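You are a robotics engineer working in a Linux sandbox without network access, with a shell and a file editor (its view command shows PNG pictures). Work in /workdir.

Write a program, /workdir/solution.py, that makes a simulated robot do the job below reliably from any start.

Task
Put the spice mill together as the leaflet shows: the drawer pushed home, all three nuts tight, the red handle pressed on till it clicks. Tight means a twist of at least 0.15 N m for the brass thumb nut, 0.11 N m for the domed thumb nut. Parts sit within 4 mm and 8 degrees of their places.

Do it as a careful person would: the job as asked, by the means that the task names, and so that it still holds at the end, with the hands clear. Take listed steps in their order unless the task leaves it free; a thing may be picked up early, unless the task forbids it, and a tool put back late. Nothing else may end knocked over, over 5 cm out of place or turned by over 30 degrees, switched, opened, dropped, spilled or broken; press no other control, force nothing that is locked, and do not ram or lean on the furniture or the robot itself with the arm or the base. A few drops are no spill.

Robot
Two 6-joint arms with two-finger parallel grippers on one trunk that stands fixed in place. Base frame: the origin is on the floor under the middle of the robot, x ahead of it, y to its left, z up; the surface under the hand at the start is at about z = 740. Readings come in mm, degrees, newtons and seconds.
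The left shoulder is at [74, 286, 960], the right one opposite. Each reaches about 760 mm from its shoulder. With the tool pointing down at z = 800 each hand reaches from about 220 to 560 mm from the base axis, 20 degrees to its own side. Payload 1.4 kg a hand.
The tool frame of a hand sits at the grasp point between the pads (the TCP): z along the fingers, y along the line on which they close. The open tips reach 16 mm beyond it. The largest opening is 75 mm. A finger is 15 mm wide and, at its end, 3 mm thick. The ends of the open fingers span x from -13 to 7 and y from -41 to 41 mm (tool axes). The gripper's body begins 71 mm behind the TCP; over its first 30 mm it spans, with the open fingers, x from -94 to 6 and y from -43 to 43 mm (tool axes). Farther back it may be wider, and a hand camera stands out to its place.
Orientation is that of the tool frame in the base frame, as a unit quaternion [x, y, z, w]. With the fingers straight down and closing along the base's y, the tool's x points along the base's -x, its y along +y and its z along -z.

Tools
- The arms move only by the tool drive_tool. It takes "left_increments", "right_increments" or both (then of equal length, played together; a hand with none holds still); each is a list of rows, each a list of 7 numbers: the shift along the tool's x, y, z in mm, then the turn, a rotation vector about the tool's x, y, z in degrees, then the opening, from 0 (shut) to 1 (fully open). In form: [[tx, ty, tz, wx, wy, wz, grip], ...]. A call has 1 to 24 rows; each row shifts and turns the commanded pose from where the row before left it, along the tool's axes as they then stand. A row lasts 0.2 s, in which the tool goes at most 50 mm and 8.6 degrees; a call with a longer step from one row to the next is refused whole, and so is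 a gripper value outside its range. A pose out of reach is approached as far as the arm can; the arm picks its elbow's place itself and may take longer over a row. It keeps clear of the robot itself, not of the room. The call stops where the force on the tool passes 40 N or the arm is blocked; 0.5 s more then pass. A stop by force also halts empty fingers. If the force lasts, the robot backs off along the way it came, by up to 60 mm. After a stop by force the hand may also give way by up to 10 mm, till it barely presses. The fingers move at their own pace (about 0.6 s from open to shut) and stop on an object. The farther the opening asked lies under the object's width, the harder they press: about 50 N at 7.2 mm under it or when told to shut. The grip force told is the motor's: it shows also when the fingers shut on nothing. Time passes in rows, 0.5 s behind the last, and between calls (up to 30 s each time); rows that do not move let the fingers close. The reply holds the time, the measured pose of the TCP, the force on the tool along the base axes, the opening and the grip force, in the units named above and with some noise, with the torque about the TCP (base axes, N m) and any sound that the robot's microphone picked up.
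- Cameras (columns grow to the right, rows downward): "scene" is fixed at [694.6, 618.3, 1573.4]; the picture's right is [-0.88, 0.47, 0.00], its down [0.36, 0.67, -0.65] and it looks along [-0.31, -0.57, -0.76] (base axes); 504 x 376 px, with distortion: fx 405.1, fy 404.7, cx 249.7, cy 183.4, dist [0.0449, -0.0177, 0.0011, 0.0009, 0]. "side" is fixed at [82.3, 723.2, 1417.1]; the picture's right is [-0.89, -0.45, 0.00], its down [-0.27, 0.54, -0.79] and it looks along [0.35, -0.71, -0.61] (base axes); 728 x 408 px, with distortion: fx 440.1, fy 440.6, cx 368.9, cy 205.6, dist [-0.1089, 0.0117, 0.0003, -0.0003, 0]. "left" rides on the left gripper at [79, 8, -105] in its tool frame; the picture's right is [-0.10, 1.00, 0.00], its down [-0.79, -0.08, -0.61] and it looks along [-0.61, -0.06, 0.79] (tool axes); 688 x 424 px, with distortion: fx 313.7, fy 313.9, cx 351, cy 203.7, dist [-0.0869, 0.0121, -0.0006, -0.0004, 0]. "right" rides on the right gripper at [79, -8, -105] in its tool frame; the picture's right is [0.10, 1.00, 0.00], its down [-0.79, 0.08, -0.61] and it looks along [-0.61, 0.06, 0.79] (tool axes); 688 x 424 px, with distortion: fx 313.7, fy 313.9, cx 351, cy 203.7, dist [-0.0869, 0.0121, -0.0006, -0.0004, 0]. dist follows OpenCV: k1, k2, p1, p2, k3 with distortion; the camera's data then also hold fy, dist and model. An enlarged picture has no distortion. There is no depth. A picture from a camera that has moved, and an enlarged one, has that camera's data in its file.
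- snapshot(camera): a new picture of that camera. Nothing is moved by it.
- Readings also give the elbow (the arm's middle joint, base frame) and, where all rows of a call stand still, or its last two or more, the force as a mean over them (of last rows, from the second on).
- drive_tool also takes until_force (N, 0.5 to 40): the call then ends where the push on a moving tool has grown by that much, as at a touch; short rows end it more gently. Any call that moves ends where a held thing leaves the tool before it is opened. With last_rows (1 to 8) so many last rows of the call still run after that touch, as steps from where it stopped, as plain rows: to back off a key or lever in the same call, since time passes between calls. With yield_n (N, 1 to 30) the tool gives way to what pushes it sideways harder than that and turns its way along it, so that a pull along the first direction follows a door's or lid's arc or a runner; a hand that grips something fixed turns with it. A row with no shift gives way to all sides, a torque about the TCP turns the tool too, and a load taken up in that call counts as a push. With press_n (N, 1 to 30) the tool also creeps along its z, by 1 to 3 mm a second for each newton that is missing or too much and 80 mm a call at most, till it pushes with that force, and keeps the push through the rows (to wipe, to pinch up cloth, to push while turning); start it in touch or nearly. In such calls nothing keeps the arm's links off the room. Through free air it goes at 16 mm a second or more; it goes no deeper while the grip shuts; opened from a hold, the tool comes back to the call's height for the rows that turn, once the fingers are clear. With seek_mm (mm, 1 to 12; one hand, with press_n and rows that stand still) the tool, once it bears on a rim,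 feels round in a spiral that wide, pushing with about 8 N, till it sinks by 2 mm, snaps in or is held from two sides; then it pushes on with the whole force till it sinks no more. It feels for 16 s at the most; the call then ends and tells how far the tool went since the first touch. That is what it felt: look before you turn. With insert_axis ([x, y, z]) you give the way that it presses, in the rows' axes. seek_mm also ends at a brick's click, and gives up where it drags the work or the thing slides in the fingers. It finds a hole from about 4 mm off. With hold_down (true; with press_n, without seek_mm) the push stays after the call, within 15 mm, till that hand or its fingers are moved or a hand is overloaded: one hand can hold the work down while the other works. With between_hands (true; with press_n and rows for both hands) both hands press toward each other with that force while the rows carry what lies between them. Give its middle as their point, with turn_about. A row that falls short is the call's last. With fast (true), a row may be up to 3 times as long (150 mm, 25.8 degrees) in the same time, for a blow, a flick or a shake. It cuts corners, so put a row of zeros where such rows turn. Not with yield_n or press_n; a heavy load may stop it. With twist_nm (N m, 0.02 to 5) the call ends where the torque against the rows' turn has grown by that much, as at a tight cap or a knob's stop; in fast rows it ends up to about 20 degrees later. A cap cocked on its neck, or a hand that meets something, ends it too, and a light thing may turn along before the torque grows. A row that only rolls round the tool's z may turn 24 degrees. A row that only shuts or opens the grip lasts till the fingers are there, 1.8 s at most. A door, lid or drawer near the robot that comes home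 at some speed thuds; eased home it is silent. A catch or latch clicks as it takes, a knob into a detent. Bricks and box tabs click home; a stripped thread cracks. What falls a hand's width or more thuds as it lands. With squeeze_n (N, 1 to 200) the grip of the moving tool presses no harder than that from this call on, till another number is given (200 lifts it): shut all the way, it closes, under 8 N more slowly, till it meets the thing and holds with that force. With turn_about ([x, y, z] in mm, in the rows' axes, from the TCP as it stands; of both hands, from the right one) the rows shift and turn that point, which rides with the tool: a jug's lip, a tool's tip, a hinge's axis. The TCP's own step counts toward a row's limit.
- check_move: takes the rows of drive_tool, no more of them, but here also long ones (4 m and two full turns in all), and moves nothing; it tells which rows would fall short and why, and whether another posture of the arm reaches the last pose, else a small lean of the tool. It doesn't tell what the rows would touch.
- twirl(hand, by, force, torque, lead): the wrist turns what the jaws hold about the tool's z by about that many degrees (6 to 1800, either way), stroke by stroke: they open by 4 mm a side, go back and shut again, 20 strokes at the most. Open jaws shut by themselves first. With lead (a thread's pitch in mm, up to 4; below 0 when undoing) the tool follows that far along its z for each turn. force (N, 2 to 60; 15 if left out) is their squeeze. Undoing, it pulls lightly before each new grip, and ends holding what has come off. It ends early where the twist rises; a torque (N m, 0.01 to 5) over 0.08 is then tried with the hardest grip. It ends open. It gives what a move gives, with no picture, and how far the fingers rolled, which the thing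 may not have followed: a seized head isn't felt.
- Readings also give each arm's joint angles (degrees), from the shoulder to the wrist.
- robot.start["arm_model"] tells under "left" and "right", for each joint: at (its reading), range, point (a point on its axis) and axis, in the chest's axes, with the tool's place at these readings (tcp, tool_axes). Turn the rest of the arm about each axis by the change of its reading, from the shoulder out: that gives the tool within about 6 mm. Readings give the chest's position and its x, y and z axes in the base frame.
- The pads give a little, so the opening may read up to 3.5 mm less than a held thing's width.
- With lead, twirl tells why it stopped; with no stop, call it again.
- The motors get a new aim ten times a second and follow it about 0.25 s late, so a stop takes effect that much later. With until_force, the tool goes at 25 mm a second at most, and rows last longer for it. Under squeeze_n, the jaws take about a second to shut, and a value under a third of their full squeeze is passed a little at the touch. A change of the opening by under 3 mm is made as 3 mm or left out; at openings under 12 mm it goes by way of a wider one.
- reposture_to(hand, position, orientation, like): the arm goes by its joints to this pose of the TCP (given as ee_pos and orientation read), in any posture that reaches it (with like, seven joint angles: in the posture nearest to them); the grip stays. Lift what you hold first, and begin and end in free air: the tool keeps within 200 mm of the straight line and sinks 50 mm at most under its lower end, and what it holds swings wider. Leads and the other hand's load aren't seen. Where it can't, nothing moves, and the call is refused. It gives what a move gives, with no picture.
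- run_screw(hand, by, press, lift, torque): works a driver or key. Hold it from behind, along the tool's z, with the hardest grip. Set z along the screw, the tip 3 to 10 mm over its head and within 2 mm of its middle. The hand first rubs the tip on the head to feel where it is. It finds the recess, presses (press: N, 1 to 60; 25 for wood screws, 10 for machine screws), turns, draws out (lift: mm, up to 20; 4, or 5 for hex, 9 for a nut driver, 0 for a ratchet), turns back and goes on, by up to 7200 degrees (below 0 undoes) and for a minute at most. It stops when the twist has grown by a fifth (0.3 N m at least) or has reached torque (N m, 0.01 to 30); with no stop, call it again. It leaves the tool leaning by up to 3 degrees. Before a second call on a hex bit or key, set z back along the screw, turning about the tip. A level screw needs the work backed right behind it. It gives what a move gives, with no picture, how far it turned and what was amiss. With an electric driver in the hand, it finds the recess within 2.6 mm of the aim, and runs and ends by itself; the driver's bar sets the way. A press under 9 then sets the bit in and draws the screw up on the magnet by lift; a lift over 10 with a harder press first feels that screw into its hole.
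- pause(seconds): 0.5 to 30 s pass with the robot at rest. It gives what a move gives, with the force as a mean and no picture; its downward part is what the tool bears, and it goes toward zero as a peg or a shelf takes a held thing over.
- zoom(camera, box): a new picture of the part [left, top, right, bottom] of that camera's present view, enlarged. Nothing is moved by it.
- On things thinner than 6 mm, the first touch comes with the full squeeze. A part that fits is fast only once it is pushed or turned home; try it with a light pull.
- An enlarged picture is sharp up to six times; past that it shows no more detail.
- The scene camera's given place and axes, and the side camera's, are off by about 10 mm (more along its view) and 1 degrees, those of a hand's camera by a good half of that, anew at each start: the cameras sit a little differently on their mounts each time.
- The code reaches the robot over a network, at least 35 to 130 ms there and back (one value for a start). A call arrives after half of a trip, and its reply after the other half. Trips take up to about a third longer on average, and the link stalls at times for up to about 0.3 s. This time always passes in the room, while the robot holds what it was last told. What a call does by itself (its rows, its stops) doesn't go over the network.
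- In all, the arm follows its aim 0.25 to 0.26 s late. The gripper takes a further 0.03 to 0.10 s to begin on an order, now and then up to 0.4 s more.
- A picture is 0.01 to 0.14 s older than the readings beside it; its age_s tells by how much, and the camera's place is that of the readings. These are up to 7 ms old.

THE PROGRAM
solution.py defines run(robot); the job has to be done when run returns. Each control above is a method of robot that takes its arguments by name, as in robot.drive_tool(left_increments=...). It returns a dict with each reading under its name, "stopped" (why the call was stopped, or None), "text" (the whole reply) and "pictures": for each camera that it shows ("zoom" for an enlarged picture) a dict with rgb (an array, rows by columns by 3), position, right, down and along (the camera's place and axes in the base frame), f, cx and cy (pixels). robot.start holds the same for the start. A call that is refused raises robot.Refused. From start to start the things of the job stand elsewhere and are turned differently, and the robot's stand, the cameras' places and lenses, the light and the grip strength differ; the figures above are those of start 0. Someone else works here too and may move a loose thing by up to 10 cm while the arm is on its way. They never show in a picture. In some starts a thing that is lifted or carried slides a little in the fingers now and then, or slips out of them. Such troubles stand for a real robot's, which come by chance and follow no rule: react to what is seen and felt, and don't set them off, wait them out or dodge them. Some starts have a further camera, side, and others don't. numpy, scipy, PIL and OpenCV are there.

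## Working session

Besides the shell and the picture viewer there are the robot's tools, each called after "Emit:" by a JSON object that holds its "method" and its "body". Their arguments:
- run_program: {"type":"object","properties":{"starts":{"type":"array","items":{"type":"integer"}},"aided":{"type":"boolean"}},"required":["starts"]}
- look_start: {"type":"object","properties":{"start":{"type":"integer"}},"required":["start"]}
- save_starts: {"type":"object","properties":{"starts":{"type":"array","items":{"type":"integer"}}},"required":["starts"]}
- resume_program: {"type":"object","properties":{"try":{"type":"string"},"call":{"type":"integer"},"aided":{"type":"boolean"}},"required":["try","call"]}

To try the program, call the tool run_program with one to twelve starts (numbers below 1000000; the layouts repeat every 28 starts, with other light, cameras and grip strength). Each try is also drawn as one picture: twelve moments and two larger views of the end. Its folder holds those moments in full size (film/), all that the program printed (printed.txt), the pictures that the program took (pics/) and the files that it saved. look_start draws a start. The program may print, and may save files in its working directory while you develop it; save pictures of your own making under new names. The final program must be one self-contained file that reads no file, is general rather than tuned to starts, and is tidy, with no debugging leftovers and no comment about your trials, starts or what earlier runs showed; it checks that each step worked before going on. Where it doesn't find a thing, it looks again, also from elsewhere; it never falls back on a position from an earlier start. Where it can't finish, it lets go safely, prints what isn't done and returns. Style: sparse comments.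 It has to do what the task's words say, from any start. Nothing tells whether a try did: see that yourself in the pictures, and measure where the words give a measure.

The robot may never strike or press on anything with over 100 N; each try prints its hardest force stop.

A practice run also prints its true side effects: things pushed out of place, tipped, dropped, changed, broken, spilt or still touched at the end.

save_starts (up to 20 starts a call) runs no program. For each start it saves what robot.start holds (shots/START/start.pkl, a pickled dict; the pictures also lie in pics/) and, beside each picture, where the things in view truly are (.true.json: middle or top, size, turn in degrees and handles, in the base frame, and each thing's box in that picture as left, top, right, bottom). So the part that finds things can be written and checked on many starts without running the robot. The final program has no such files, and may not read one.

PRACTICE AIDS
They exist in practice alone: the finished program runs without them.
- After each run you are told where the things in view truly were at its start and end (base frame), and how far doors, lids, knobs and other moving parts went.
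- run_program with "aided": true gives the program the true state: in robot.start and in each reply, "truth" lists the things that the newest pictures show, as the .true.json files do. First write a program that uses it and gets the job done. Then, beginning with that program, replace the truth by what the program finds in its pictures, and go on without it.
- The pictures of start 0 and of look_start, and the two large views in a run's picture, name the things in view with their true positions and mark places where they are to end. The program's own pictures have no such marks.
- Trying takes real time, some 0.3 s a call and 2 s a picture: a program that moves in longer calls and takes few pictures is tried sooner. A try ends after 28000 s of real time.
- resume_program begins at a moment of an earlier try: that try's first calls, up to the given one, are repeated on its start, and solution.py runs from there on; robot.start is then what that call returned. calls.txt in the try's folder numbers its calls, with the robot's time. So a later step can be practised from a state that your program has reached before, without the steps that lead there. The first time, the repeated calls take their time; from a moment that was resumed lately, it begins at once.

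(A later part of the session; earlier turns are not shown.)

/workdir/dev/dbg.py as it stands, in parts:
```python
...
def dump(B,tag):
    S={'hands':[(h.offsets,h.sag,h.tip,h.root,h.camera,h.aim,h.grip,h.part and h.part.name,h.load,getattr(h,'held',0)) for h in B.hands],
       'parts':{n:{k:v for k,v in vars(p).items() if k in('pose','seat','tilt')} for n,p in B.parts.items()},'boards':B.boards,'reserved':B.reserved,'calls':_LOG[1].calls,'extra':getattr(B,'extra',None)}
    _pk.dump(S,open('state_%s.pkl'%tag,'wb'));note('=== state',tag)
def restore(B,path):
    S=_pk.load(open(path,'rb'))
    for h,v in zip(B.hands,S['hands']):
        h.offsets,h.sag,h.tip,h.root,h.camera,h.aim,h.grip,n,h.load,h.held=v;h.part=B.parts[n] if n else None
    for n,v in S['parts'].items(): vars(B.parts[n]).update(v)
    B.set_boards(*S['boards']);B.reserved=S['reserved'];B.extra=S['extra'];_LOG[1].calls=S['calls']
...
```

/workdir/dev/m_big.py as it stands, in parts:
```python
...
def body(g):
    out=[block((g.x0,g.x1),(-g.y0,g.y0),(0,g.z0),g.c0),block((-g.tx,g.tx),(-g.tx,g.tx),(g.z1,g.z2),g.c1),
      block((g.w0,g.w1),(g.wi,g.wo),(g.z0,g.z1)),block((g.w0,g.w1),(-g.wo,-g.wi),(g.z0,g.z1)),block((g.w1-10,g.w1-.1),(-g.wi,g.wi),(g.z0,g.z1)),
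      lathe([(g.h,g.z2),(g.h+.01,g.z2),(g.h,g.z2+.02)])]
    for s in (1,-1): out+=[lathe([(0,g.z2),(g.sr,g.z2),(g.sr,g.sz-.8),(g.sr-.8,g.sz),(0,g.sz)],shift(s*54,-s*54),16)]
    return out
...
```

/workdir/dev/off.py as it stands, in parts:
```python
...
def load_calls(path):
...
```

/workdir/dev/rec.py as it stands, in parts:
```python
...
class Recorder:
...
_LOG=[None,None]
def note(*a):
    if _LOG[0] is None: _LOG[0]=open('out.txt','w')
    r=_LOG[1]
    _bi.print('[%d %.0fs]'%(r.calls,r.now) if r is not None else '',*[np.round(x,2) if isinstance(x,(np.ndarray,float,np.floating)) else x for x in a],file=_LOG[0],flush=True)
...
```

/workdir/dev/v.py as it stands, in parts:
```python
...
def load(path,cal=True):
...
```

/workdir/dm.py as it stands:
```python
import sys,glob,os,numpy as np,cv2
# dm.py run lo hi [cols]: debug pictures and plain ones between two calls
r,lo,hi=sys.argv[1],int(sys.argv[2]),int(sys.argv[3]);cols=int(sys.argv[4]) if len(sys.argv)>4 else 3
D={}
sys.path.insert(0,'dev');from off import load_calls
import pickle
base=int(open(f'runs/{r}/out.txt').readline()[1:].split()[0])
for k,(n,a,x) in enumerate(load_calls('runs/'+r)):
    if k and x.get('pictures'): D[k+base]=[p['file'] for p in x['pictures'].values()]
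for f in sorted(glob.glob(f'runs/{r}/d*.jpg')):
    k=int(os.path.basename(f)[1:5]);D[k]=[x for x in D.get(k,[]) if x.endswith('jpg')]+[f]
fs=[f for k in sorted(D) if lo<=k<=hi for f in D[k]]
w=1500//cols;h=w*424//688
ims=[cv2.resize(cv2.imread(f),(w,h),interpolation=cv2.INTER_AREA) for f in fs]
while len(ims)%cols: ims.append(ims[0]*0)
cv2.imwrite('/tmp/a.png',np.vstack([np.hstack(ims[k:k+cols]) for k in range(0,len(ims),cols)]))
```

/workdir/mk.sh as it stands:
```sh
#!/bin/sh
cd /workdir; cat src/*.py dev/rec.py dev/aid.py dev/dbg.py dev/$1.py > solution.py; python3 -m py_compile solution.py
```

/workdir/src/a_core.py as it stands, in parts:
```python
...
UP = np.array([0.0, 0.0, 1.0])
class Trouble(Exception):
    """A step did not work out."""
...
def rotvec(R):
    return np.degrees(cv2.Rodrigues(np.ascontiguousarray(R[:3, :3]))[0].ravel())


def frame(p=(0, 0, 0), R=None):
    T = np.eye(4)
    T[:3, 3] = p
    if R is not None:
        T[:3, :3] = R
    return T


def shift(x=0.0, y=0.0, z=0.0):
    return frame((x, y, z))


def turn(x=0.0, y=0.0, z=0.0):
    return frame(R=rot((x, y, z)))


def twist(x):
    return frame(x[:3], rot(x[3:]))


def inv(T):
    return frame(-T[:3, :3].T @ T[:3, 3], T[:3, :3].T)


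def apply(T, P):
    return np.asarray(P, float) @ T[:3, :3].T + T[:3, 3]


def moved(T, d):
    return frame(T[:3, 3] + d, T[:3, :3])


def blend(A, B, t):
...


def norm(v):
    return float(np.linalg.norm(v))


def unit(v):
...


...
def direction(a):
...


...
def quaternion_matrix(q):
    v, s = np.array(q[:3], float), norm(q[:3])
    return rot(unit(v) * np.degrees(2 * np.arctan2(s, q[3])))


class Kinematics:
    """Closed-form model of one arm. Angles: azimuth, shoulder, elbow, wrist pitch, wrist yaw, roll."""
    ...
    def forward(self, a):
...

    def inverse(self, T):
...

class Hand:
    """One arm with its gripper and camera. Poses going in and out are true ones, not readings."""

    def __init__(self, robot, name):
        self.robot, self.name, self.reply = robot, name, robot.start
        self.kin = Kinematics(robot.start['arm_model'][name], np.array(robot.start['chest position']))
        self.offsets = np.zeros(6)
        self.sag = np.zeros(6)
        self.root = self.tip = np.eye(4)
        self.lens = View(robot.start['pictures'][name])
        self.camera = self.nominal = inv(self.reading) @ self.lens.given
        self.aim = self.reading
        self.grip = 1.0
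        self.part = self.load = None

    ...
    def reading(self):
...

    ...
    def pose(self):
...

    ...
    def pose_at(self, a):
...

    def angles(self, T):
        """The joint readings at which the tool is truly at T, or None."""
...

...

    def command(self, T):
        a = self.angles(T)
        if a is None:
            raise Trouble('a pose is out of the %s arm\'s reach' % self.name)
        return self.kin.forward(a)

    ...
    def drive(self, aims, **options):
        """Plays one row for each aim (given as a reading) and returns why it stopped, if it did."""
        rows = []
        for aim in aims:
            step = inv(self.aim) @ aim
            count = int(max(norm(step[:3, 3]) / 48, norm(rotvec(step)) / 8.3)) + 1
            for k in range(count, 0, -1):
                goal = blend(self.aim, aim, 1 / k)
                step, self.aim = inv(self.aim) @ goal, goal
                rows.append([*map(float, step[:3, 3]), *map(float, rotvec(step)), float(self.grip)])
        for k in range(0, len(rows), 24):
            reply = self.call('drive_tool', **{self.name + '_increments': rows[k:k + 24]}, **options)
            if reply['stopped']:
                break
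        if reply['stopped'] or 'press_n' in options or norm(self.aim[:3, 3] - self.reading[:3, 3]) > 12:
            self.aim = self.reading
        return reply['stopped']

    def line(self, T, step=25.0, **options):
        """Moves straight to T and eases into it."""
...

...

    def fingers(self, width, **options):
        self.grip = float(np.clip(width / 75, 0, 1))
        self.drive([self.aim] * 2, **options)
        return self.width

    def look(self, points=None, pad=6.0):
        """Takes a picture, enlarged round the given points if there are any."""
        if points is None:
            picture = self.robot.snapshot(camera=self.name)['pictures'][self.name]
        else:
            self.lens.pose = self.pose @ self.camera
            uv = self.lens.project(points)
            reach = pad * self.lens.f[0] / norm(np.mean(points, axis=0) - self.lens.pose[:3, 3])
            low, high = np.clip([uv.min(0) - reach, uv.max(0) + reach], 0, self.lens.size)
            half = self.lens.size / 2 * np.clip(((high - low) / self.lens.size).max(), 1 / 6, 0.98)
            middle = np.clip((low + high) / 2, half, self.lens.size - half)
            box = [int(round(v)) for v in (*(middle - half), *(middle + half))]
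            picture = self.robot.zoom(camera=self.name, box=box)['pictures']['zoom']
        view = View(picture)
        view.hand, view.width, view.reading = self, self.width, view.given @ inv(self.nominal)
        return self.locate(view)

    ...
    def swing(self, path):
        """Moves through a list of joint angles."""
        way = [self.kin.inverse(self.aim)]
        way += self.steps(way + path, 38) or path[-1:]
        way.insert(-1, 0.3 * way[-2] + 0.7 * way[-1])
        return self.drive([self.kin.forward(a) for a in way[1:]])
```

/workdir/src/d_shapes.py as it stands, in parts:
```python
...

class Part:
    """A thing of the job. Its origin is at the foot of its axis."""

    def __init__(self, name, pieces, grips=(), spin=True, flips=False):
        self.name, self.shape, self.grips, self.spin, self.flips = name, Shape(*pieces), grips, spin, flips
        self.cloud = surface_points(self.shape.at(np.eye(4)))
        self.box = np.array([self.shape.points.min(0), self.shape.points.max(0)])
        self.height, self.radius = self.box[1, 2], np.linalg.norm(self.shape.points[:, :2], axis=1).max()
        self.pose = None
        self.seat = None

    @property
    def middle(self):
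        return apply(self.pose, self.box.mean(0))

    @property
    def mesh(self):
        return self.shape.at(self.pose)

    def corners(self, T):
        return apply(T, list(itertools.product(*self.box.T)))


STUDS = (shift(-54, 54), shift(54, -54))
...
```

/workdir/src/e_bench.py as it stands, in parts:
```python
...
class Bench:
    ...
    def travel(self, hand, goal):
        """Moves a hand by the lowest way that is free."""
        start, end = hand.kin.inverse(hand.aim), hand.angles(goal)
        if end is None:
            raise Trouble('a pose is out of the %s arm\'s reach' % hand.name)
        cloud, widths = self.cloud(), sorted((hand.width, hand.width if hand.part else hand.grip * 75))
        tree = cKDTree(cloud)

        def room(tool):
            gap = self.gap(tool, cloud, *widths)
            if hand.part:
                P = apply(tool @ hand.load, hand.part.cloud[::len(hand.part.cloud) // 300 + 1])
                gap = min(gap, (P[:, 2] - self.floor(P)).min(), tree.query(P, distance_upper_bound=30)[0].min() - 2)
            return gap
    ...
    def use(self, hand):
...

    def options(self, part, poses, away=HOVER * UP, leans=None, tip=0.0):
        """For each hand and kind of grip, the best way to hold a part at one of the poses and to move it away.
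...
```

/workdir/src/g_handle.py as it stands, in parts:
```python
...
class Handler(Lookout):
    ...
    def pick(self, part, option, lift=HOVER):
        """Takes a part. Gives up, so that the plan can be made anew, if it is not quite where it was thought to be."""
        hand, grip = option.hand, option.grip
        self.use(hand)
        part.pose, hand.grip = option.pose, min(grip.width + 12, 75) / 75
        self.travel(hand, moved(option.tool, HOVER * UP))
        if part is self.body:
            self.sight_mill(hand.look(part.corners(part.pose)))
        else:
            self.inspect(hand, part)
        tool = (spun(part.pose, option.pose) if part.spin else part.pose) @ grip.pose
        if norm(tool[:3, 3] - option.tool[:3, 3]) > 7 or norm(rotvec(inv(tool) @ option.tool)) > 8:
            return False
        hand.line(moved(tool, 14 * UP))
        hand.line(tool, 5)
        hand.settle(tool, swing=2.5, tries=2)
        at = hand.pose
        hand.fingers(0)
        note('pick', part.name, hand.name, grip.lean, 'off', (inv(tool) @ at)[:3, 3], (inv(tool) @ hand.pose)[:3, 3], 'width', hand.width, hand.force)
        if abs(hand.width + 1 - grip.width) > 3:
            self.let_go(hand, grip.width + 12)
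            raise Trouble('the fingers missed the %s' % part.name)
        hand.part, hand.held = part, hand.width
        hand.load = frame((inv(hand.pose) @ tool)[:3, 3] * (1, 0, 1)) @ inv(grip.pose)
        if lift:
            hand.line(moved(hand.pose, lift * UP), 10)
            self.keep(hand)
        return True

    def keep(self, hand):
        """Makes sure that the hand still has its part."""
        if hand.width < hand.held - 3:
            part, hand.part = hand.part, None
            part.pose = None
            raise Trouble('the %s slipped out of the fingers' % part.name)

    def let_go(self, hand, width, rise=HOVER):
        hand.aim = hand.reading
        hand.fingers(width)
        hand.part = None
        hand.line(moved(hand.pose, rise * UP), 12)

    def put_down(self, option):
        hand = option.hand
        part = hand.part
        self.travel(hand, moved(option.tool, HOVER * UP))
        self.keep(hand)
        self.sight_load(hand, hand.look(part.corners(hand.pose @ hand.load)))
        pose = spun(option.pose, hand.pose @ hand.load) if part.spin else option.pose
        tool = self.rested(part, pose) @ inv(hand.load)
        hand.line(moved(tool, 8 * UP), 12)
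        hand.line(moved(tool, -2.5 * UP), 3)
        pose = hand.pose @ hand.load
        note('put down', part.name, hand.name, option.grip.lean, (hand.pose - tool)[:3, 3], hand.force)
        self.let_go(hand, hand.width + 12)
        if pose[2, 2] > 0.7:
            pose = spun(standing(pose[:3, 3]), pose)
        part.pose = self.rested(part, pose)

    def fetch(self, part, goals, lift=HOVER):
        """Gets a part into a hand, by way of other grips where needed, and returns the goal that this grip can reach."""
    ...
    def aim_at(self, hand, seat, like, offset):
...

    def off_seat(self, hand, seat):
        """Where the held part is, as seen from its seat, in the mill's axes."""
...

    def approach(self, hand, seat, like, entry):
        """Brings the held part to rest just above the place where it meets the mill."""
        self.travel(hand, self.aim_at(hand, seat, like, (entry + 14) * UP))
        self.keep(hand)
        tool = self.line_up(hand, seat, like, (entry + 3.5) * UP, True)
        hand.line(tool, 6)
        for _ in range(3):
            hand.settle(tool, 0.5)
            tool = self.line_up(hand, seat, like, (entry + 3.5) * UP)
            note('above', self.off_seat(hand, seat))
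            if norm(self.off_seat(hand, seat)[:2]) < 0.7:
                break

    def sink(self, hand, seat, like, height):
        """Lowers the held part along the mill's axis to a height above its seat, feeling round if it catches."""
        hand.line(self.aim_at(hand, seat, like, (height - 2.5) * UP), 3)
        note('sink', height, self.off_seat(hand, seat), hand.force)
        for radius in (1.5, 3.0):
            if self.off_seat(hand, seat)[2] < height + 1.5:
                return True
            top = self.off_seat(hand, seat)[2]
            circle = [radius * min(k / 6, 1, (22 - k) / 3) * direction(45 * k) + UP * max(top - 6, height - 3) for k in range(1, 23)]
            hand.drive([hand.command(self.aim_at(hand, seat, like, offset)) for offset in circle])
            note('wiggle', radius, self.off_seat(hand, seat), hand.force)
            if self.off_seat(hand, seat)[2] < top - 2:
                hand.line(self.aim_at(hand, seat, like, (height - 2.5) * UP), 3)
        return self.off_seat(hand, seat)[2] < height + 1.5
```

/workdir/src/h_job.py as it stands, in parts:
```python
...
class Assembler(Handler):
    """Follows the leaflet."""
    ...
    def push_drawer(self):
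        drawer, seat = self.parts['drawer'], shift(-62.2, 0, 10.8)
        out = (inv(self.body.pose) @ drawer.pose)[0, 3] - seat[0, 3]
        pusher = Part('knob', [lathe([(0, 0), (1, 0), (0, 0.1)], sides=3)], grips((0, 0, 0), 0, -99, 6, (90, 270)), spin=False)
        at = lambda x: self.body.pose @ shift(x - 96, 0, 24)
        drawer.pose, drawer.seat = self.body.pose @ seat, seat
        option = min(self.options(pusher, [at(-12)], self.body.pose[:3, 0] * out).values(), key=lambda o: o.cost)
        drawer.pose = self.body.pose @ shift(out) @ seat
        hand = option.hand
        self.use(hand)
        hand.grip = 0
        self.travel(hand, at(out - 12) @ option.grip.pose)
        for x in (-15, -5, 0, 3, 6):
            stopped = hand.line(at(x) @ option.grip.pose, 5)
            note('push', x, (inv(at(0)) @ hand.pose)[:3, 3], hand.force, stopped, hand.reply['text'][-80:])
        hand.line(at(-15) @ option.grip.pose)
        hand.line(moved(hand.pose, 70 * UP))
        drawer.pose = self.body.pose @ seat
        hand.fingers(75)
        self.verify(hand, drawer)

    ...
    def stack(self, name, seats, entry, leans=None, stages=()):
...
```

```bash
cd /workdir; python3 - <<'E'
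s=open('src/a_core.py').read()
s=s.replace("""        if reply['stopped'] or 'press_n' in options or norm(self.aim[:3, 3] - self.reading[:3, 3]) > 12:""","""        if reply['stopped'] or 'press_n' in options:""")
s=s.replace('''    def fingers(self''','''    def relax(self):
        """Stops pushing."""
        self.drive([self.reading])

    def fingers(self''')
open('src/a_core.py','w').write(s)
s=open('src/g_handle.py').read()
s=s.replace("        hand.aim = hand.reading\n        hand.fingers(width)","        hand.drive([blend(hand.aim, hand.reading, 0.7)])\n        hand.fingers(width)")
s=s.replace("(height - 2.5) * UP","(height - 5) * UP").replace("max(top - 6, height - 3)","max(top - 7, height - 6)").replace("moved(tool, -2.5 * UP)","moved(tool, -3.5 * UP)")
open('src/g_handle.py','w').write(s)
s=open('src/h_job.py').read()
s=s.replace(", hand.reply['text'][-80:])",")").replace("for x in (-15, -5, 0, 3, 6):","for x in (-10, 12):")
open('src/h_job.py','w').write(s)
s=open('dev/rec.py').read()
s=s.replace("            return r\n","""            odd=[l for l in r.get('text','').split('\\n') if l and not l.startswith(('time:','left_','right_','chest','left joints','right joints'))]
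            if odd and name not in('zoom','snapshot'): note('>>',name,' | '.join(odd)[:400])
            return r
""")
open('dev/rec.py','w').write(s)
E
cat >> dev/dbg.py <<'E'
def resumed(robot,run,tag):
    class S: start=_pk.load(open('/workdir/shots/%s/start.pkl'%run.split('start')[-1],'rb'))
    B=Assembler(S)
    for h in B.hands: h.robot,h.reply=robot,robot.start
    restore(B,f'/workdir/runs/{run}/state_{tag}.pkl');return B
E
cat > dev/r2.py <<'E'
def run(robot):
    robot=_LOG[1]=Recorder(robot)
    B=resumed(robot,'010_start1','spindle')
    try:
        B.stack('hopper',[shift(z=74.8)@turn(z=a) for a in(-45,135)],66.3,stages=(30,17));dump(B,'hopper')
        for n,T in zip(('first','second'),STUDS):
            B.stack(n+' washer',[T@shift(z=78.3)],20.9)
        dump(B,'washers')
        part=B.parts['first brass nut'];seat=STUDS[0]@shift(z=81.3)
        goals=B.options(part,[B.body.pose@seat],32*UP,(0,))
        goal=B.fetch(part,goals);hand=goal.hand
        B.approach(hand,seat,goal.tool,17.9);B.extra=goal.tool;dump(B,'nutabove')
        hand.line(B.aim_at(hand,seat,goal.tool,10*UP),3);note('on',B.off_seat(hand,seat),hand.force)
        hand.line(B.aim_at(hand,seat,goal.tool,3*UP),3);note('on',B.off_seat(hand,seat),hand.force)
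        hand.look(part.corners(hand.pose@hand.load),15);dump(B,'nuton')
    except Exception:
        import traceback;note(traceback.format_exc())
E
./mk.sh r2
```

```text
(no output)
```

Emit:
{"method": "resume_program", "body": {"try": "010_start1", "call": 142, "aided": true}}

```text
start 1: the program ran to its end; ended at 307 s after 10 calls; force stops 0; side effects: none; picture: runs/011_start1/film.png
truly, at the start (base frame, mm): wooden mill body middle [573.0, -106.0, 790.0], turned -94.0 degrees; mill drawer middle [420.0, -442.0, 771.0], turned -24.0 degrees; ring burr middle [512.0, 47.0, 764.0], turned -117.0 degrees; burr spindle middle [642.0, 88.0, 814.0], turned -89.0 degrees; iron hopper middle [554.0, 312.0, 775.0], turned 74.0 degrees; washer middle [431.0, 170.0, 759.0], turned -89.0 degrees; washer middle [430.0, 230.0, 759.0], turned -89.0 degrees; white spacer middle [629.0, -307.0, 756.0], turned -85.0 degrees; brass setting wheel middle [440.0, -185.0, 744.0], turned -118.0 degrees; iron crank middle [564.0, -357.0, 771.0], turned -90.0 degrees; brass thumb nut middle [596.0, 108.0, 760.0], turned -84.0 degrees; brass thumb nut middle [473.0, 128.0, 760.0], turned 96.0 degrees; domed thumb nut middle [376.0, -210.0, 751.0], turned 1.0 degrees; red crank handle middle [408.0, -327.0, 763.0], turned 44.0 degrees; green parts board middle [539.0, -405.0, 749.0], turned -90.0 degrees; cream parts board middle [541.0, 191.0, 760.0], turned -89.0 degrees
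truly, at the end (base frame, mm): wooden mill body middle [431.0, -159.0, 790.0], turned -92.0 degrees; mill drawer middle [404.0, -159.0, 773.0], turned -92.0 degrees; ring burr middle [430.0, -158.0, 814.0], turned -136.0 degrees; burr spindle middle [431.0, -159.0, 854.0], turned -122.0 degrees; iron hopper middle [545.0, 315.0, 775.0], turned 75.0 degrees; washer middle [431.0, 170.0, 759.0], turned -89.0 degrees; washer middle [430.0, 230.0, 759.0], turned -89.0 degrees; white spacer middle [629.0, -307.0, 756.0], turned -85.0 degrees; brass setting wheel middle [375.0, 22.0, 744.0], turned -88.0 degrees; iron crank middle [564.0, -357.0, 771.0], turned -90.0 degrees; brass thumb nut middle [596.0, 108.0, 760.0], turned -84.0 degrees; brass thumb nut middle [473.0, 128.0, 760.0], turned 96.0 degrees; domed thumb nut middle [479.0, -332.0, 761.0], turned -28.0 degrees; red crank handle middle [408.0, -327.0, 763.0], turned 45.0 degrees; cream parts board middle [540.0, 191.0, 760.0], turned -89.0 degrees; green parts board middle [539.0, -405.0, 749.0], turned -90.0 degrees
```

```bash
cd /workdir; cut -c1-190 runs/011_start1/out.txt | grep -v '^  '; cat runs/011_start1/calls.txt | tail -12; python3 dm.py 011_start1 0 400 2
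```

```text
[142 0s] route hopper left 42 1.61 1.89 True [ 419.4  -165.69  815.48] 1.0
[144 293s] inspect hopper 0.76 [-1.15  1.53  0.24] [ 0.22  0.11 -0.35]
[149 303s] pick hopper left 42 off [ -7.88 -10.58  -8.29] [-7.56 -5.55 -5.71] width 4.6 [-1.9 -1.2  6.2]
[152 307s] Traceback (most recent call last):
<run_path>.Trouble: the fingers missed the hopper

141 286.4 s drive_tool
142 286.5 s zoom
143 293.4 s drive_tool
144 293.5 s zoom
145 295.0 s drive_tool
146 296.5 s drive_tool
147 299.1 s drive_tool
148 301.8 s drive_tool
149 303.2 s drive_tool
150 304.1 s drive_tool
151 305.5 s drive_tool
152 307.1 s drive_tool
```

View /tmp/a.png

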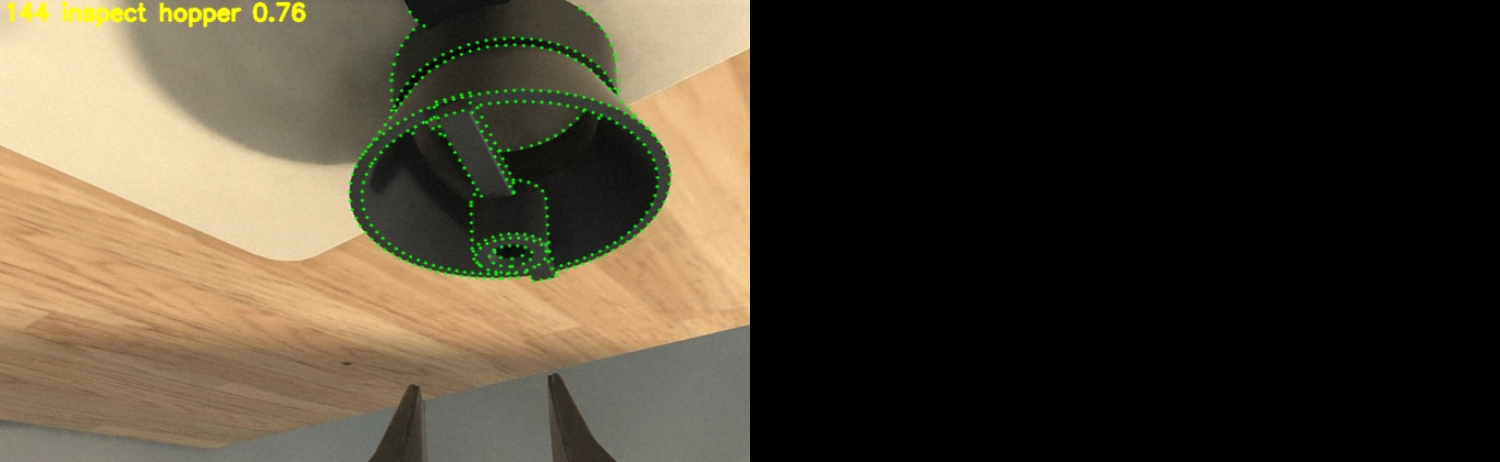

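```bash
cd /workdir/dev; cat > acc2.py <<'E'
from v import *
C=load_calls('/workdir/runs/010_start1')[:143]+load_calls('/workdir/runs/011_start1')[1:];rd=lambda r,n:frame(r[n+'_ee_pos'],quaternion_matrix(r[n+'_orientation']))
T={n:rd(C[0][2],n) for n in('left','right')}
for k,(name,a,r) in enumerate(C):
    for n in T:
        if n+'_increments' in a:
            for row in a[n+'_increments']: T[n]=T[n]@twist(row[:6])
            if k>106: print(k,n[0],len(a[n+'_increments']),(rd(r,n)-T[n])[:3,3].round(1),rotvec(rd(r,n)@inv(T[n])).round(1),r[n+'_contact_force'],r['stopped'] or '',np.round(r[n+'_ee_pos']))
            if k==141: print('aim',(pickle.load(open('/workdir/runs/010_start1/state_spindle.pkl','rb'))['hands'][0][5]-T[n])[:3,3])
E
python3 acc2.py
```

```text
108 r 11 [-0.3  0.1 -2.1] [-0.2  0.2  0.1] [-0.1, -0.1, 0.7]  [ 270. -445.  985.]
109 l 15 [-0.5 -0.1  1.8] [-0.1 -0.   0.1] [-4.9, 2.0, -0.4]  [642.  91. 894.]
111 l 3 [0.9 0.6 3.7] [-0.  -0.3  0.1] [-0.1, 0.1, 1.4]  [642.  91. 868.]
112 l 4 [1.6 0.3 5.2] [-0.1 -0.3  0.1] [0.2, 0.0, 0.5]  [643.  91. 856.]
113 l 10 [1.2 1.2 1. ] [ 0.  -0.   0.1] [3.3, -2.0, 0.3]  [642.  92. 851.]
114 l 10 [0.6 0.7 1.3] [ 0.1 -0.   0.1] [-0.6, 0.6, 0.4]  [641.  90. 851.]
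115 l 2 [1.1 0.7 1.4] [ 0.  -0.3  0.1] [-0.5, 0.7, -0.4]  [642.  90. 851.]
116 l 6 [ -4.6   2.6 -12. ] [0.8 2.  0.1] [-1.9, -0.6, -1.3]  [636.  92. 880.]
117 l 15 [ -2.7   2.9 -11.5] [ 1.6  1.4 -0. ] [0.4, -1.5, -1.0]  [ 429. -152.  940.]
119 l 3 [ -2.8   3.  -11.1] [1.8 1.2 0. ] [0.7, -1.5, -1.6]  [ 430. -150.  928.]
120 l 10 [-2.5  3.7 -7.9] [ 1.2  1.1 -0. ] [0.3, -0.4, -0.5]  [ 430. -150.  932.]
121 l 10 [-2.3  3.4 -7.4] [ 1.2  1.  -0.2] [-0.4, -0.6, -1.2]  [ 430. -152.  932.]
122 l 10 [-3.2  3.2 -9.5] [ 1.4  1.2 -0.1] [0.5, -0.7, -1.1]  [ 430. -152.  929.]
124 l 10 [-2.6  3.  -9.8] [1.4 1.3 0. ] [-0.4, -0.1, -1.2]  [ 431. -153.  930.]
125 l 10 [-1.7  2.8 -7.8] [1.1 1.  0. ] [-0.2, -0.8, -1.6]  [ 432. -153.  933.]
126 l 10 [-1.9  3.5 -9.7] [1.1 1.  0. ] [-1.2, 1.9, -3.0]  [ 431. -152.  930.]
128 l 10 [-2.3  2.7 -9.3] [1.1 0.9 0. ] [0.9, -0.1, -1.7]  [ 430. -154.  931.]
129 l 10 [ -2.9   3.3 -10.3] [1.2 1.1 0. ] [-0.6, 0.2, -1.2]  [ 430. -152.  930.]
130 l 10 [-2.2  3.  -9.6] [1.3 1.1 0. ] [-0.9, -0.3, -0.3]  [ 431. -153.  931.]
132 l 6 [-2.5  2.5 -6.3] [1.3 1.1 0.1] [0.2, -0.1, -0.8]  [ 431. -153.  921.]
133 l 7 [-2.5  2.5 -5.2] [ 1.1  1.  -0. ] [-0.5, 0.4, -0.4]  [ 432. -154.  906.]
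134 l 22 [ -3.7   3.4 -11.9] [ 1.3  1.2 -0.1] [-0.8, 0.5, -1.4]  [ 430. -153.  899.]
135 l 2 [ -3.3   3.6 -12.3] [ 1.3  1.2 -0.1] [0.3, 0.8, -2.1]  [ 431. -152.  899.]
136 l 6 [-3.   2.7 -4.9] [ 1.1  0.9 -0.1] [-0.1, 0.3, 1.4]  [ 431. -154.  894.]
137 l 22 [-3.3  3.  -4.6] [ 1.   0.8 -0. ] [-0.7, 1.4, 0.9]  [ 431. -153.  894.]
138 l 22 [-3.1  3.3 -7.1] [ 1.   0.8 -0.2] [0.3, 1.0, -1.5]  [ 431. -153.  892.]
139 l 2 [-3.1  3.2 -7.6] [ 1.   0.8 -0.2] [-1.1, 0.7, -1.2]  [ 431. -153.  892.]
140 l 2 [-2.5  1.9 -6.4] [ 0.7  0.6 -0.2] [-0.7, -0.3, -0.3]  [ 432. -154.  893.]
141 l 4 [-0.3 -0.2 -8.3] [ 0.6  0.4 -0.1] [-0.9, 1.3, -1.2]  [ 434. -157.  922.]
aim [-2.64  2.67 -7.64]
143 l 20 [ 1.6 -0.7  2.6] [-0.2 -0.1 -0.4] [-1.4, 0.2, 0.1]  [556. 302. 846.]
145 l 3 [ 2.7 -0.8  1.3] [-0.2 -0.3  0.1] [1.0, 0.0, 1.2]  [556. 303. 816.]
146 l 4 [ 5.9 -0.5 11.1] [ 0.3 -1.3 -0.1] [-0.6, -1.4, 5.6]  [560. 303. 812.]
147 l 10 [ 6.9 -1.2 11.3] [ 0.6 -1.9 -0.1] [1.2, -1.3, 2.2]  [561. 302. 812.]
148 l 10 [13.7 -4.6 18.9] [ 0.7 -3.9 -0.2] [-0.9, -2.2, 7.7]  [560. 303. 812.]
149 l 2 [10.  -0.7 16.8] [ 0.9 -2.6  0.3] [-1.9, -1.2, 6.2]  [557. 307. 810.]
150 l 1 [10.7 -2.1 16.4] [ 0.8 -3.  -0.2] [2.0, -2.1, 3.9]  [557. 307. 810.]
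151 l 2 [12.8 -3.5 15.6] [ 0.3 -3.3 -0.3] [0.0, 0.4, 1.7]  [559. 306. 809.]
152 l 5 [-0.3 -2.  -5.6] [0.2 0.2 0. ] [1.5, -0.8, 0.2]  [550. 307. 830.]
```

```bash
cd /workdir/dev; cat > stiff.py <<'E'
from v import *
rd=lambda r,n:frame(r[n+'_ee_pos'],quaternion_matrix(r[n+'_orientation']))
for runs in (('010_start1','011_start1'),('010_start3',),('010_start8',)):
  C=sum([load_calls('/workdir/runs/'+r)[k>0:] for k,r in enumerate(runs)],[])
  T={n:rd(C[0][2],n) for n in('left','right')};K={n:Kinematics(C[0][2]['arm_model'][n],np.array(C[0][2]['chest position'])) for n in T};D={n:[] for n in T}
  for k,(name,a,r) in enumerate(C):
    for n in T:
        if n+'_increments' in a:
            for row in a[n+'_increments']: T[n]=T[n]@twist(row[:6])
            q=K[n].inverse(rd(r,n));dq=q-K[n].inverse(T[n]);F=K[n].forward
            J=np.array([np.r_[(F(q+.01*e)-F(q))[:3,3]/1000,np.radians(rotvec(F(q+.01*e)@inv(F(q))))]/np.radians(.01) for e in np.eye(6)])
            D[n].append(np.r_[dq,J@np.r_[r[n+'_contact_force'],r[n+'_ft_torque']]])
            if n=='left' and 114<k<132 and k%3==0: print(k,dq.round(2),J[:,2].round(3))
  for n in D:
    d=np.array(D[n])
    if len(d)>20: print(runs[0],n,len(d),'deg/Nm',[round((d[:,j]@d[:,6+j])/(d[:,6+j]@d[:,6+j]),2) for j in range(6)],'corr',[round(np.corrcoef(d[:,j],d[:,6+j])[0,1],2) for j in range(6)],'median|dq|',np.median(abs(d[:,:6]),0))
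E
python3 stiff.py | sed 's/np.float64//g'
```

```text
117 [ 0.01  1.1  -0.38  1.39  0.09 -0.06] [ 0.   -0.56 -0.38 -0.13 -0.   -0.  ]
120 [0.08 0.42 0.23 0.95 0.13 0.02] [ 0.   -0.56 -0.38 -0.13  0.   -0.  ]
126 [ 0.11  0.51  0.54  0.46  0.1  -0.02] [ 0.   -0.56 -0.38 -0.13  0.   -0.  ]
129 [-0.01  0.47  0.68  0.48 -0.   -0.05] [ 0.   -0.56 -0.38 -0.13  0.   -0.  ]
010_start1 left 37 deg/Nm [(0.27), (0.53), (0.36), (0.84), (1.81), (0.42)] corr [(0.49), (0.84), (0.61), (0.27), (0.49), (0.14)] median|dq| [0.06 0.56 0.46 0.51 0.1  0.06]
010_start1 right 90 deg/Nm [(0.15), (0.4), (0.36), (0.29), (0.01), (1.49)] corr [(0.24), (0.46), (0.41), (0.19), (0.0), (0.39)] median|dq| [0.09 0.33 0.32 0.29 0.13 0.08]
010_start3 right 62 deg/Nm [(0.61), (0.43), (0.43), (2.34), (2.2), (4.39)] corr [(0.45), (0.42), (0.4), (0.71), (0.5), (0.72)] median|dq| [0.16 0.25 0.25 0.23 0.17 0.11]
010_start8 right 25 deg/Nm [(-0.22), (0.42), (0.27), (0.76), (-0.21), (-1.74)] corr [(-0.22), (0.53), (0.18), (0.3), (-0.08), (-0.41)] median|dq| [0.09 0.27 0.25 0.3  0.13 0.12]
```

```bash
cd /workdir/dev; cat > fric.py <<'E'
from v import *
import matplotlib;matplotlib.use('Agg');import matplotlib.pyplot as plt
rd=lambda r,n:frame(r[n+'_ee_pos'],quaternion_matrix(r[n+'_orientation']))
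fig,ax=plt.subplots(2,3,figsize=(15,7))
for runs in (('010_start1','011_start1'),('010_start3',),('010_start8',)):
  C=sum([load_calls('/workdir/runs/'+r)[k>0:] for k,r in enumerate(runs)],[])
  T={n:rd(C[0][2],n) for n in('left','right')};K={n:Kinematics(C[0][2]['arm_model'][n],np.array(C[0][2]['chest position'])) for n in T};D=[]
  for k,(name,a,r) in enumerate(C):
    for n in T:
        if n+'_increments' in a:
            Q=[K[n].inverse(T[n])]
            for row in a[n+'_increments']: T[n]=T[n]@twist(row[:6]);Q.append(K[n].inverse(T[n]))
            if r[n+'_finger_force']<5 and len(Q)>3 and len(Q)!=11 and norm(r[n+'_contact_force'])<3: D.append(np.r_[K[n].inverse(rd(r,n))-Q[-1],Q[-1]-Q[-3]])
  D=np.array(D)
  for j in range(6): ax.flat[j].plot(np.sign(D[:,6+j])*np.sqrt(abs(D[:,6+j])),D[:,j],'.');ax.flat[j].grid(True);ax.flat[j].set_ylim(-.8,.8)
plt.tight_layout();plt.savefig('/tmp/a.png',dpi=80)
E
python3 fric.py
```

```text
Traceback (most recent call last):
  File "/workdir/dev/fric.py", line 2, in <module>
    import matplotlib;matplotlib.use('Agg');import matplotlib.pyplot as plt
    ^^^^^^^^^^^^^^^^^
ModuleNotFoundError: No module named 'matplotlib'
```

View /tmp/a.png

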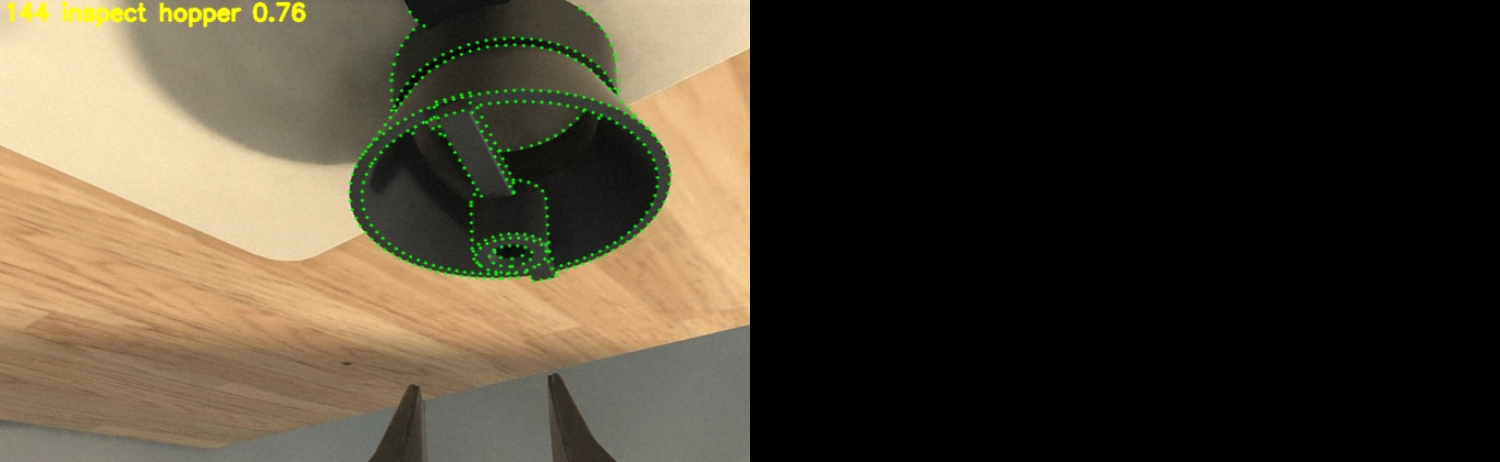

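```bash
cd /workdir/dev; sed -i '/matplotlib/d;/^fig,ax/d;/^plt/d;/ax.flat/d' fric.py; cat >> fric.py <<'E'
  print(runs[0])
  for j in range(6):
    m=abs(D[:,6+j]);s=np.sign(D[:,6+j])
    print(' J%d'%(j+1),' | '.join('%.1f-%.1f: n=%d %.2f+-%.2f'%(a,b,((m>a)&(m<=b)).sum(),(D[:,j]*s)[(m>a)&(m<=b)].mean(),(D[:,j]*s)[(m>a)&(m<=b)].std()) for a,b in((0,.3),(.3,1.2),(1.2,3),(3,20)) if ((m>a)&(m<=b)).sum()>1),' mean %.2f'%D[:,j].mean())
E
python3 fric.py
```

```text
010_start1
 J1 0.0-0.3: n=26 -0.07+-0.11 | 1.2-3.0: n=2 -0.22+-0.03 | 3.0-20.0: n=2 -0.18+-0.02  mean -0.06
 J2 0.0-0.3: n=3 -0.12+-0.24 | 0.3-1.2: n=15 -0.42+-0.20 | 1.2-3.0: n=10 -0.13+-0.21 | 3.0-20.0: n=2 -0.39+-0.13  mean 0.03
 J3 0.0-0.3: n=5 -0.14+-0.15 | 0.3-1.2: n=10 -0.26+-0.19 | 1.2-3.0: n=10 -0.27+-0.32 | 3.0-20.0: n=5 -0.43+-0.24  mean -0.01
 J4 0.3-1.2: n=8 -0.25+-0.30 | 1.2-3.0: n=16 -0.15+-0.25 | 3.0-20.0: n=5 -0.22+-0.16  mean -0.07
 J5 0.0-0.3: n=28 -0.08+-0.18  mean 0.02
 J6 0.0-0.3: n=25 -0.06+-0.14 | 1.2-3.0: n=3 -0.17+-0.15 | 3.0-20.0: n=2 -0.17+-0.11  mean 0.01
010_start3
 J1 0.0-0.3: n=14 0.09+-0.19 | 1.2-3.0: n=2 -0.27+-0.04 | 3.0-20.0: n=3 -0.08+-0.10  mean 0.06
 J2 0.3-1.2: n=7 -0.27+-0.22 | 1.2-3.0: n=7 -0.37+-0.18 | 3.0-20.0: n=5 -0.14+-0.11  mean -0.18
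 J3 0.0-0.3: n=3 0.13+-0.10 | 0.3-1.2: n=11 -0.21+-0.34 | 1.2-3.0: n=2 -0.29+-0.32 | 3.0-20.0: n=3 -0.12+-0.12  mean 0.12
 J4 0.3-1.2: n=5 -0.04+-0.08 | 1.2-3.0: n=10 -0.31+-0.16 | 3.0-20.0: n=4 -0.28+-0.20  mean -0.05
 J5 0.0-0.3: n=18 0.01+-0.16  mean 0.08
 J6 0.0-0.3: n=14 0.12+-0.21 | 1.2-3.0: n=4 -0.14+-0.10  mean 0.10
010_start8
 J1 0.0-0.3: n=5 -0.10+-0.20  mean 0.03
 J2 1.2-3.0: n=5 -0.17+-0.13  mean -0.04
 J3 0.3-1.2: n=5 -0.20+-0.20  mean -0.14
 J4 0.3-1.2: n=3 -0.05+-0.19 | 1.2-3.0: n=3 -0.18+-0.29 | 3.0-20.0: n=2 0.03+-0.02  mean 0.05
 J5 0.0-0.3: n=8 -0.08+-0.11  mean 0.04
 J6 0.0-0.3: n=6 0.15+-0.14 | 3.0-20.0: n=2 -0.20+-0.21  mean 0.06
```

```bash
cd /workdir; python3 - <<'E'
s=open('src/a_core.py').read()
a=s.index("    def command(self, T):");b=s.index("    def look(self")
s=s[:a]+'''    def reach(self, T):
        a = self.angles(T)
        if a is None:
            raise Trouble('a pose is out of the %s arm\\'s reach' % self.name)
        return a

    def give(self, a):
        """How far the soft joints are bent by the force that the hand bears."""
        if not self.bears.any():
            return self.trim
        at = np.array([apply(self.kin.forward(a + e), self.lever) for e in (np.zeros(6), *np.eye(6) * 0.1)])
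        return self.trim + SOFTNESS * np.degrees((at[1:] - at[0]) * 10) @ np.eye(3) @ self.bears / 1000 if False else \\
            self.trim + SOFTNESS * (np.degrees((at[1:] - at[0]) * 10) @ self.bears) / 1000

    def call(self, control, **arguments):
        self.reply = getattr(self.robot, control)(**arguments)
        return self.reply

    def drive(self, path, lead=True, **options):
        """Plays one row for each set of joint angles, allowing for friction and load. Returns why it stopped, if it did."""
        rows = []
        for a in path:
            self.lead = np.clip(self.lead + 2 * (a - self.goal), -FRICTION, FRICTION) * lead
            self.goal, aim = a, self.kin.forward(a + self.lead - self.give(a))
            step = inv(self.aim) @ aim
            for k in range(int(max(norm(step[:3, 3]) / 48, norm(rotvec(step)) / 8.3)) + 1, 0, -1):
                between = blend(self.aim, aim, 1 / k)
                step, self.aim = inv(self.aim) @ between, between
                rows.append([*map(float, step[:3, 3]), *map(float, rotvec(step)), float(self.grip)])
        for k in range(0, len(rows), 24):
            stopped = self.call('drive_tool', **{self.name + '_increments': rows[k:k + 24]}, **options)['stopped']
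            if stopped:
                self.restart()
                return stopped
        return None

    def restart(self):
        """Takes up the command where the robot has left it."""
        self.aim = self.reading
        self.goal = self.kin.inverse(self.aim)

    def line(self, T, step=25.0, **options):
        """Moves straight to T and eases into it."""
        start = self.pose_at(self.goal)
        count = int(max(norm(T[:3, 3] - start[:3, 3]) / step, norm(rotvec(inv(start) @ T)) / 7)) + 1
        shares = [*np.linspace(0, 1, count + 1)[1:-1], 1 - 0.3 / count, 1.0]
        return self.drive([self.reach(blend(start, T, t)) for t in shares], **options)

    def settle(self, T, tolerance=0.7, tries=3, swing=4.0):
        """Comes to rest at T. A dying sway shakes the joints out of their friction."""
        goal = self.reach(T)
        outwards = unit((T[:3, 3] - self.kin.base) * (1, 1, 0))
        sway = self.reach(moved(T, outwards * -1.1 + np.cross(UP, outwards) * 0.8 - UP * 0.3)) - goal
        for _ in range(tries):
            if norm(T[:3, 3] - self.pose[:3, 3]) < tolerance and norm(rotvec(inv(T) @ self.pose)) < 1:
                break
            self.drive([goal - sway * swing * k for k in (1, -0.82, 0.67, -0.55, 0.42, -0.32, 0.25, -0.15, 0.07, 0)], False)
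            self.trim = np.clip(self.trim + 0.6 * (self.kin.inverse(self.reading) - goal), -1.5, 1.5)

    def bear(self, force=0.0, point=None):
        """From the next move on, allows for so much upward force at a point, which then rides with the tool."""
        self.bears = force * UP if np.isscalar(force) else force
        if point is not None:
            self.lever = apply(inv(self.pose), point)

    def fingers(self, width, **options):
        self.grip = float(np.clip(width / 75, 0, 1))
        self.drive([self.goal] * 2, **options)
        return self.width

'''+s[b:]
s=s.replace('''        return self.trim + SOFTNESS * np.degrees((at[1:] - at[0]) * 10) @ np.eye(3) @ self.bears / 1000 if False else \\
            self.trim + SOFTNESS''','''        return self.trim + SOFTNESS''')
s=s.replace('''        self.aim = self.reading
        self.grip = 1.0
''','''        self.lead, self.trim, self.bears, self.lever = np.zeros(6), np.zeros(6), np.zeros(3), np.zeros(3)
        self.restart()
        self.grip = 1.0
''')
s=s.replace('''        way = [self.kin.inverse(self.aim)]
''','''        way = [self.goal]
''').replace("return self.drive([self.kin.forward(a) for a in way[1:]])","return self.drive(way[1:])")
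s=s.replace('''class Hand:''','''SOFTNESS = np.array([0.72, 0.72, 0.72, 5.5, 5.5, 5.5])  # degrees for each N m
FRICTION = np.array([0.16, 0.27, 0.26, 0.22, 0.13, 0.15])  # degrees by which a moving joint trails


class Hand:''')
open('src/a_core.py','w').write(s)

s=open('src/d_shapes.py').read()
s=s.replace('''        self.pose = None
        self.seat''','''        self.weight = WEIGHTS[name.split()[-1]]
        self.pose = None
        self.seat''').replace("class Part:","""WEIGHTS = dict(body=0, knob=0, drawer=1.0, burr=1.5, spindle=1.05, hopper=3.0, washer=0.07, nut=0.5, spacer=0.02, wheel=0.6, crank=0.8, handle=0.15)


class Part:""")
open('src/d_shapes.py','w').write(s)

s=open('src/e_bench.py').read()
s=s.replace('''        start, end = hand.kin.inverse(hand.aim), hand.angles(goal)
        if end is None:
            raise Trouble('a pose is out of the %s arm\\'s reach' % hand.name)
''','''        start, end, hand.trim = hand.goal, hand.reach(goal), np.zeros(6)
''')
open('src/e_bench.py','w').write(s)

s=open('src/g_handle.py').read()
s=s.replace('''        if lift:
            hand.line(moved(hand.pose, lift * UP), 10)
''','''        if lift:
            hand.bear(-part.weight, part.middle)
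            hand.line(moved(hand.pose, lift * UP), 10)
''')
s=s.replace('''            part, hand.part = hand.part, None
''','''            part, hand.part = hand.part, None
            hand.bear()
''')
s=s.replace('''        hand.drive([blend(hand.aim, hand.reading, 0.7)])
        hand.fingers(width)''','''        hand.bear()
        hand.trim = np.zeros(6)
        hand.drive([hand.kin.inverse(hand.reading)], False)
        hand.fingers(width)''')
s=s.replace("hand.line(moved(tool, -3.5 * UP), 3)","hand.bear(0.3 - part.weight)\n        hand.line(moved(tool, -2 * UP), 3)")
a=s.index("    def sink(")
s=s[:a]+'''    def sink(self, hand, seat, like, height):
        """Lowers the held part along the mill's axis to a height above its seat, feeling round if it catches."""
        weight = hand.part.weight
        for radius in (2.5, 5.0, None):
            hand.bear(-weight)
            hand.line(self.aim_at(hand, seat, like, (height - 2) * UP), 3)
            top = self.off_seat(hand, seat)[2]
            note('sink', height, self.off_seat(hand, seat), hand.force)
            if top < height + 1.8 or radius is None:
                return top < height + 1.8
            hand.bear(1.5 - weight)
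            circle = [radius * min(k / 8, 1, (22 - k) / 3) * direction(45 * k) + UP * top for k in range(1, 23)]
            hand.drive([hand.reach(self.aim_at(hand, seat, like, offset)) for offset in circle])
            note('wiggle', radius, self.off_seat(hand, seat), hand.force)
            if self.off_seat(hand, seat)[2] < height + 1.8:
                return True
'''
s=s.replace("            note('above', self.off_seat(hand, seat))","            note('above', self.off_seat(hand, seat), 'trim', hand.trim, 'give', hand.give(hand.goal) - hand.trim)")
open('src/g_handle.py','w').write(s)
s=open('dev/dbg.py').read()
s=s.replace("getattr(h,'held',0)) for h in B.hands],","getattr(h,'held',0)) for h in B.hands],'more':[{k:getattr(h,k) for k in('goal','lead','trim','bears','lever')} for h in B.hands],")
s=s.replace("    for n,v in S['parts'].items(): vars","    for h,v in zip(B.hands,S.get('more',[{}]*2)):\n        if v: vars(h).update(v)\n        else: h.restart()\n    for n,v in S['parts'].items(): vars")
open('dev/dbg.py','w').write(s)
E
cat > dev/r2.py <<'E'
def run(robot):
    robot=_LOG[1]=Recorder(robot)
    B=resumed(robot,'010_start1','spindle')
    C=_pk.load(open('/tmp/aims.pkl','rb'))
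    for h in B.hands: h.aim=C[h.name]
    try:
        B.stack('hopper',[shift(z=74.8)@turn(z=a) for a in(-45,135)],66.3,stages=(30,17));dump(B,'hopper')
        for n,T in zip(('first','second'),STUDS):
            B.stack(n+' washer',[T@shift(z=78.3)],20.9)
        dump(B,'washers')
        part=B.parts['first brass nut'];seat=STUDS[0]@shift(z=81.3)
        goals=B.options(part,[B.body.pose@seat],32*UP,(0,))
        goal=B.fetch(part,goals);hand=goal.hand
        B.approach(hand,seat,goal.tool,17.9);B.extra=goal.tool;dump(B,'nutabove')
        hand.line(B.aim_at(hand,seat,goal.tool,10*UP),3);note('on',B.off_seat(hand,seat),hand.force)
        hand.line(B.aim_at(hand,seat,goal.tool,3*UP),3);note('on',B.off_seat(hand,seat),hand.force)
        hand.look(part.corners(hand.pose@hand.load),15);dump(B,'nuton')
    except Exception:
        import traceback;note(traceback.format_exc())
E
cd dev; python3 - <<'E'
from v import *
C=load_calls('/workdir/runs/010_start1')[:143];rd=lambda r,n:frame(r[n+'_ee_pos'],quaternion_matrix(r[n+'_orientation']))
T={n:rd(C[0][2],n) for n in('left','right')}
for k,(name,a,r) in enumerate(C):
    for n in T:
        for row in a.get(n+'_increments',[]): T[n]=T[n]@twist(row[:6])
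pickle.dump(T,open('/workdir/dev/aims.pkl','wb'))
E
sed -i 's#/tmp/aims.pkl#/workdir/dev/aims.pkl#' r2.py; export OMP_NUM_THREADS=1; python3 dry.py r1 6 | cut -c1-150; cd ..; ./mk.sh r2
```

```text
start 6
  place [ 349. -180.  740.] [ 451.1 -216.5  740. ]
  route domed nut right 10 0.7 0.6 False [ 414. -390.  750.] 1.0
  route drawer right 10 1.2 1.2 True [ 362.6 -263.5  752.8] 1.0
  route ring burr right 0 0.6 1.4 True [ 348.8 -179.5  798.8] 1.0
  route spindle right 26 1.2 0.9 True [ 348.8 -179.5  792. ] 1.0
  robot time 142, pictures 4, cpu 11
```

Emit:
{"method": "resume_program", "body": {"try": "010_start1", "call": 142, "aided": true}}

```text
start 1: the program ran to its end; ended at 335 s after 24 calls; force stops 0; side effects: none; picture: runs/012_start1/film.png
truly, at the start (base frame, mm): wooden mill body middle [573.0, -106.0, 790.0], turned -94.0 degrees; mill drawer middle [420.0, -442.0, 771.0], turned -24.0 degrees; ring burr middle [512.0, 47.0, 764.0], turned -117.0 degrees; burr spindle middle [642.0, 88.0, 814.0], turned -89.0 degrees; iron hopper middle [554.0, 312.0, 775.0], turned 74.0 degrees; washer middle [431.0, 170.0, 759.0], turned -89.0 degrees; washer middle [430.0, 230.0, 759.0], turned -89.0 degrees; white spacer middle [629.0, -307.0, 756.0], turned -85.0 degrees; brass setting wheel middle [440.0, -185.0, 744.0], turned -118.0 degrees; iron crank middle [564.0, -357.0, 771.0], turned -90.0 degrees; brass thumb nut middle [596.0, 108.0, 760.0], turned -84.0 degrees; brass thumb nut middle [473.0, 128.0, 760.0], turned 96.0 degrees; domed thumb nut middle [376.0, -210.0, 751.0], turned 1.0 degrees; red crank handle middle [408.0, -327.0, 763.0], turned 44.0 degrees; green parts board middle [539.0, -405.0, 749.0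], turned -90.0 degrees; cream parts board middle [541.0, 191.0, 760.0], turned -89.0 degrees
truly, at the end (base frame, mm): wooden mill body middle [431.0, -159.0, 790.0], turned -92.0 degrees; mill drawer middle [404.0, -159.0, 773.0], turned -92.0 degrees; ring burr middle [431.0, -158.0, 814.0], turned -136.0 degrees; burr spindle middle [431.0, -159.0, 854.0], turned -122.0 degrees; iron hopper middle [431.0, -159.0, 841.0], turned -47.0 degrees; washer middle [431.0, 170.0, 759.0], turned -89.0 degrees; washer middle [430.0, 230.0, 759.0], turned -89.0 degrees; white spacer middle [629.0, -307.0, 756.0], turned -85.0 degrees; brass setting wheel middle [375.0, 22.0, 744.0], turned -88.0 degrees; iron crank middle [564.0, -357.0, 771.0], turned -90.0 degrees; brass thumb nut middle [596.0, 108.0, 760.0], turned -84.0 degrees; brass thumb nut middle [473.0, 128.0, 760.0], turned 96.0 degrees; domed thumb nut middle [479.0, -332.0, 761.0], turned -28.0 degrees; red crank handle middle [408.0, -327.0, 763.0], turned 45.0 degrees; green parts board middle [539.0, -405.0, 749.0], turned -90.0 degrees; cream parts board middle [540.0, 191.0, 760.0], turned -89.0 degrees
```

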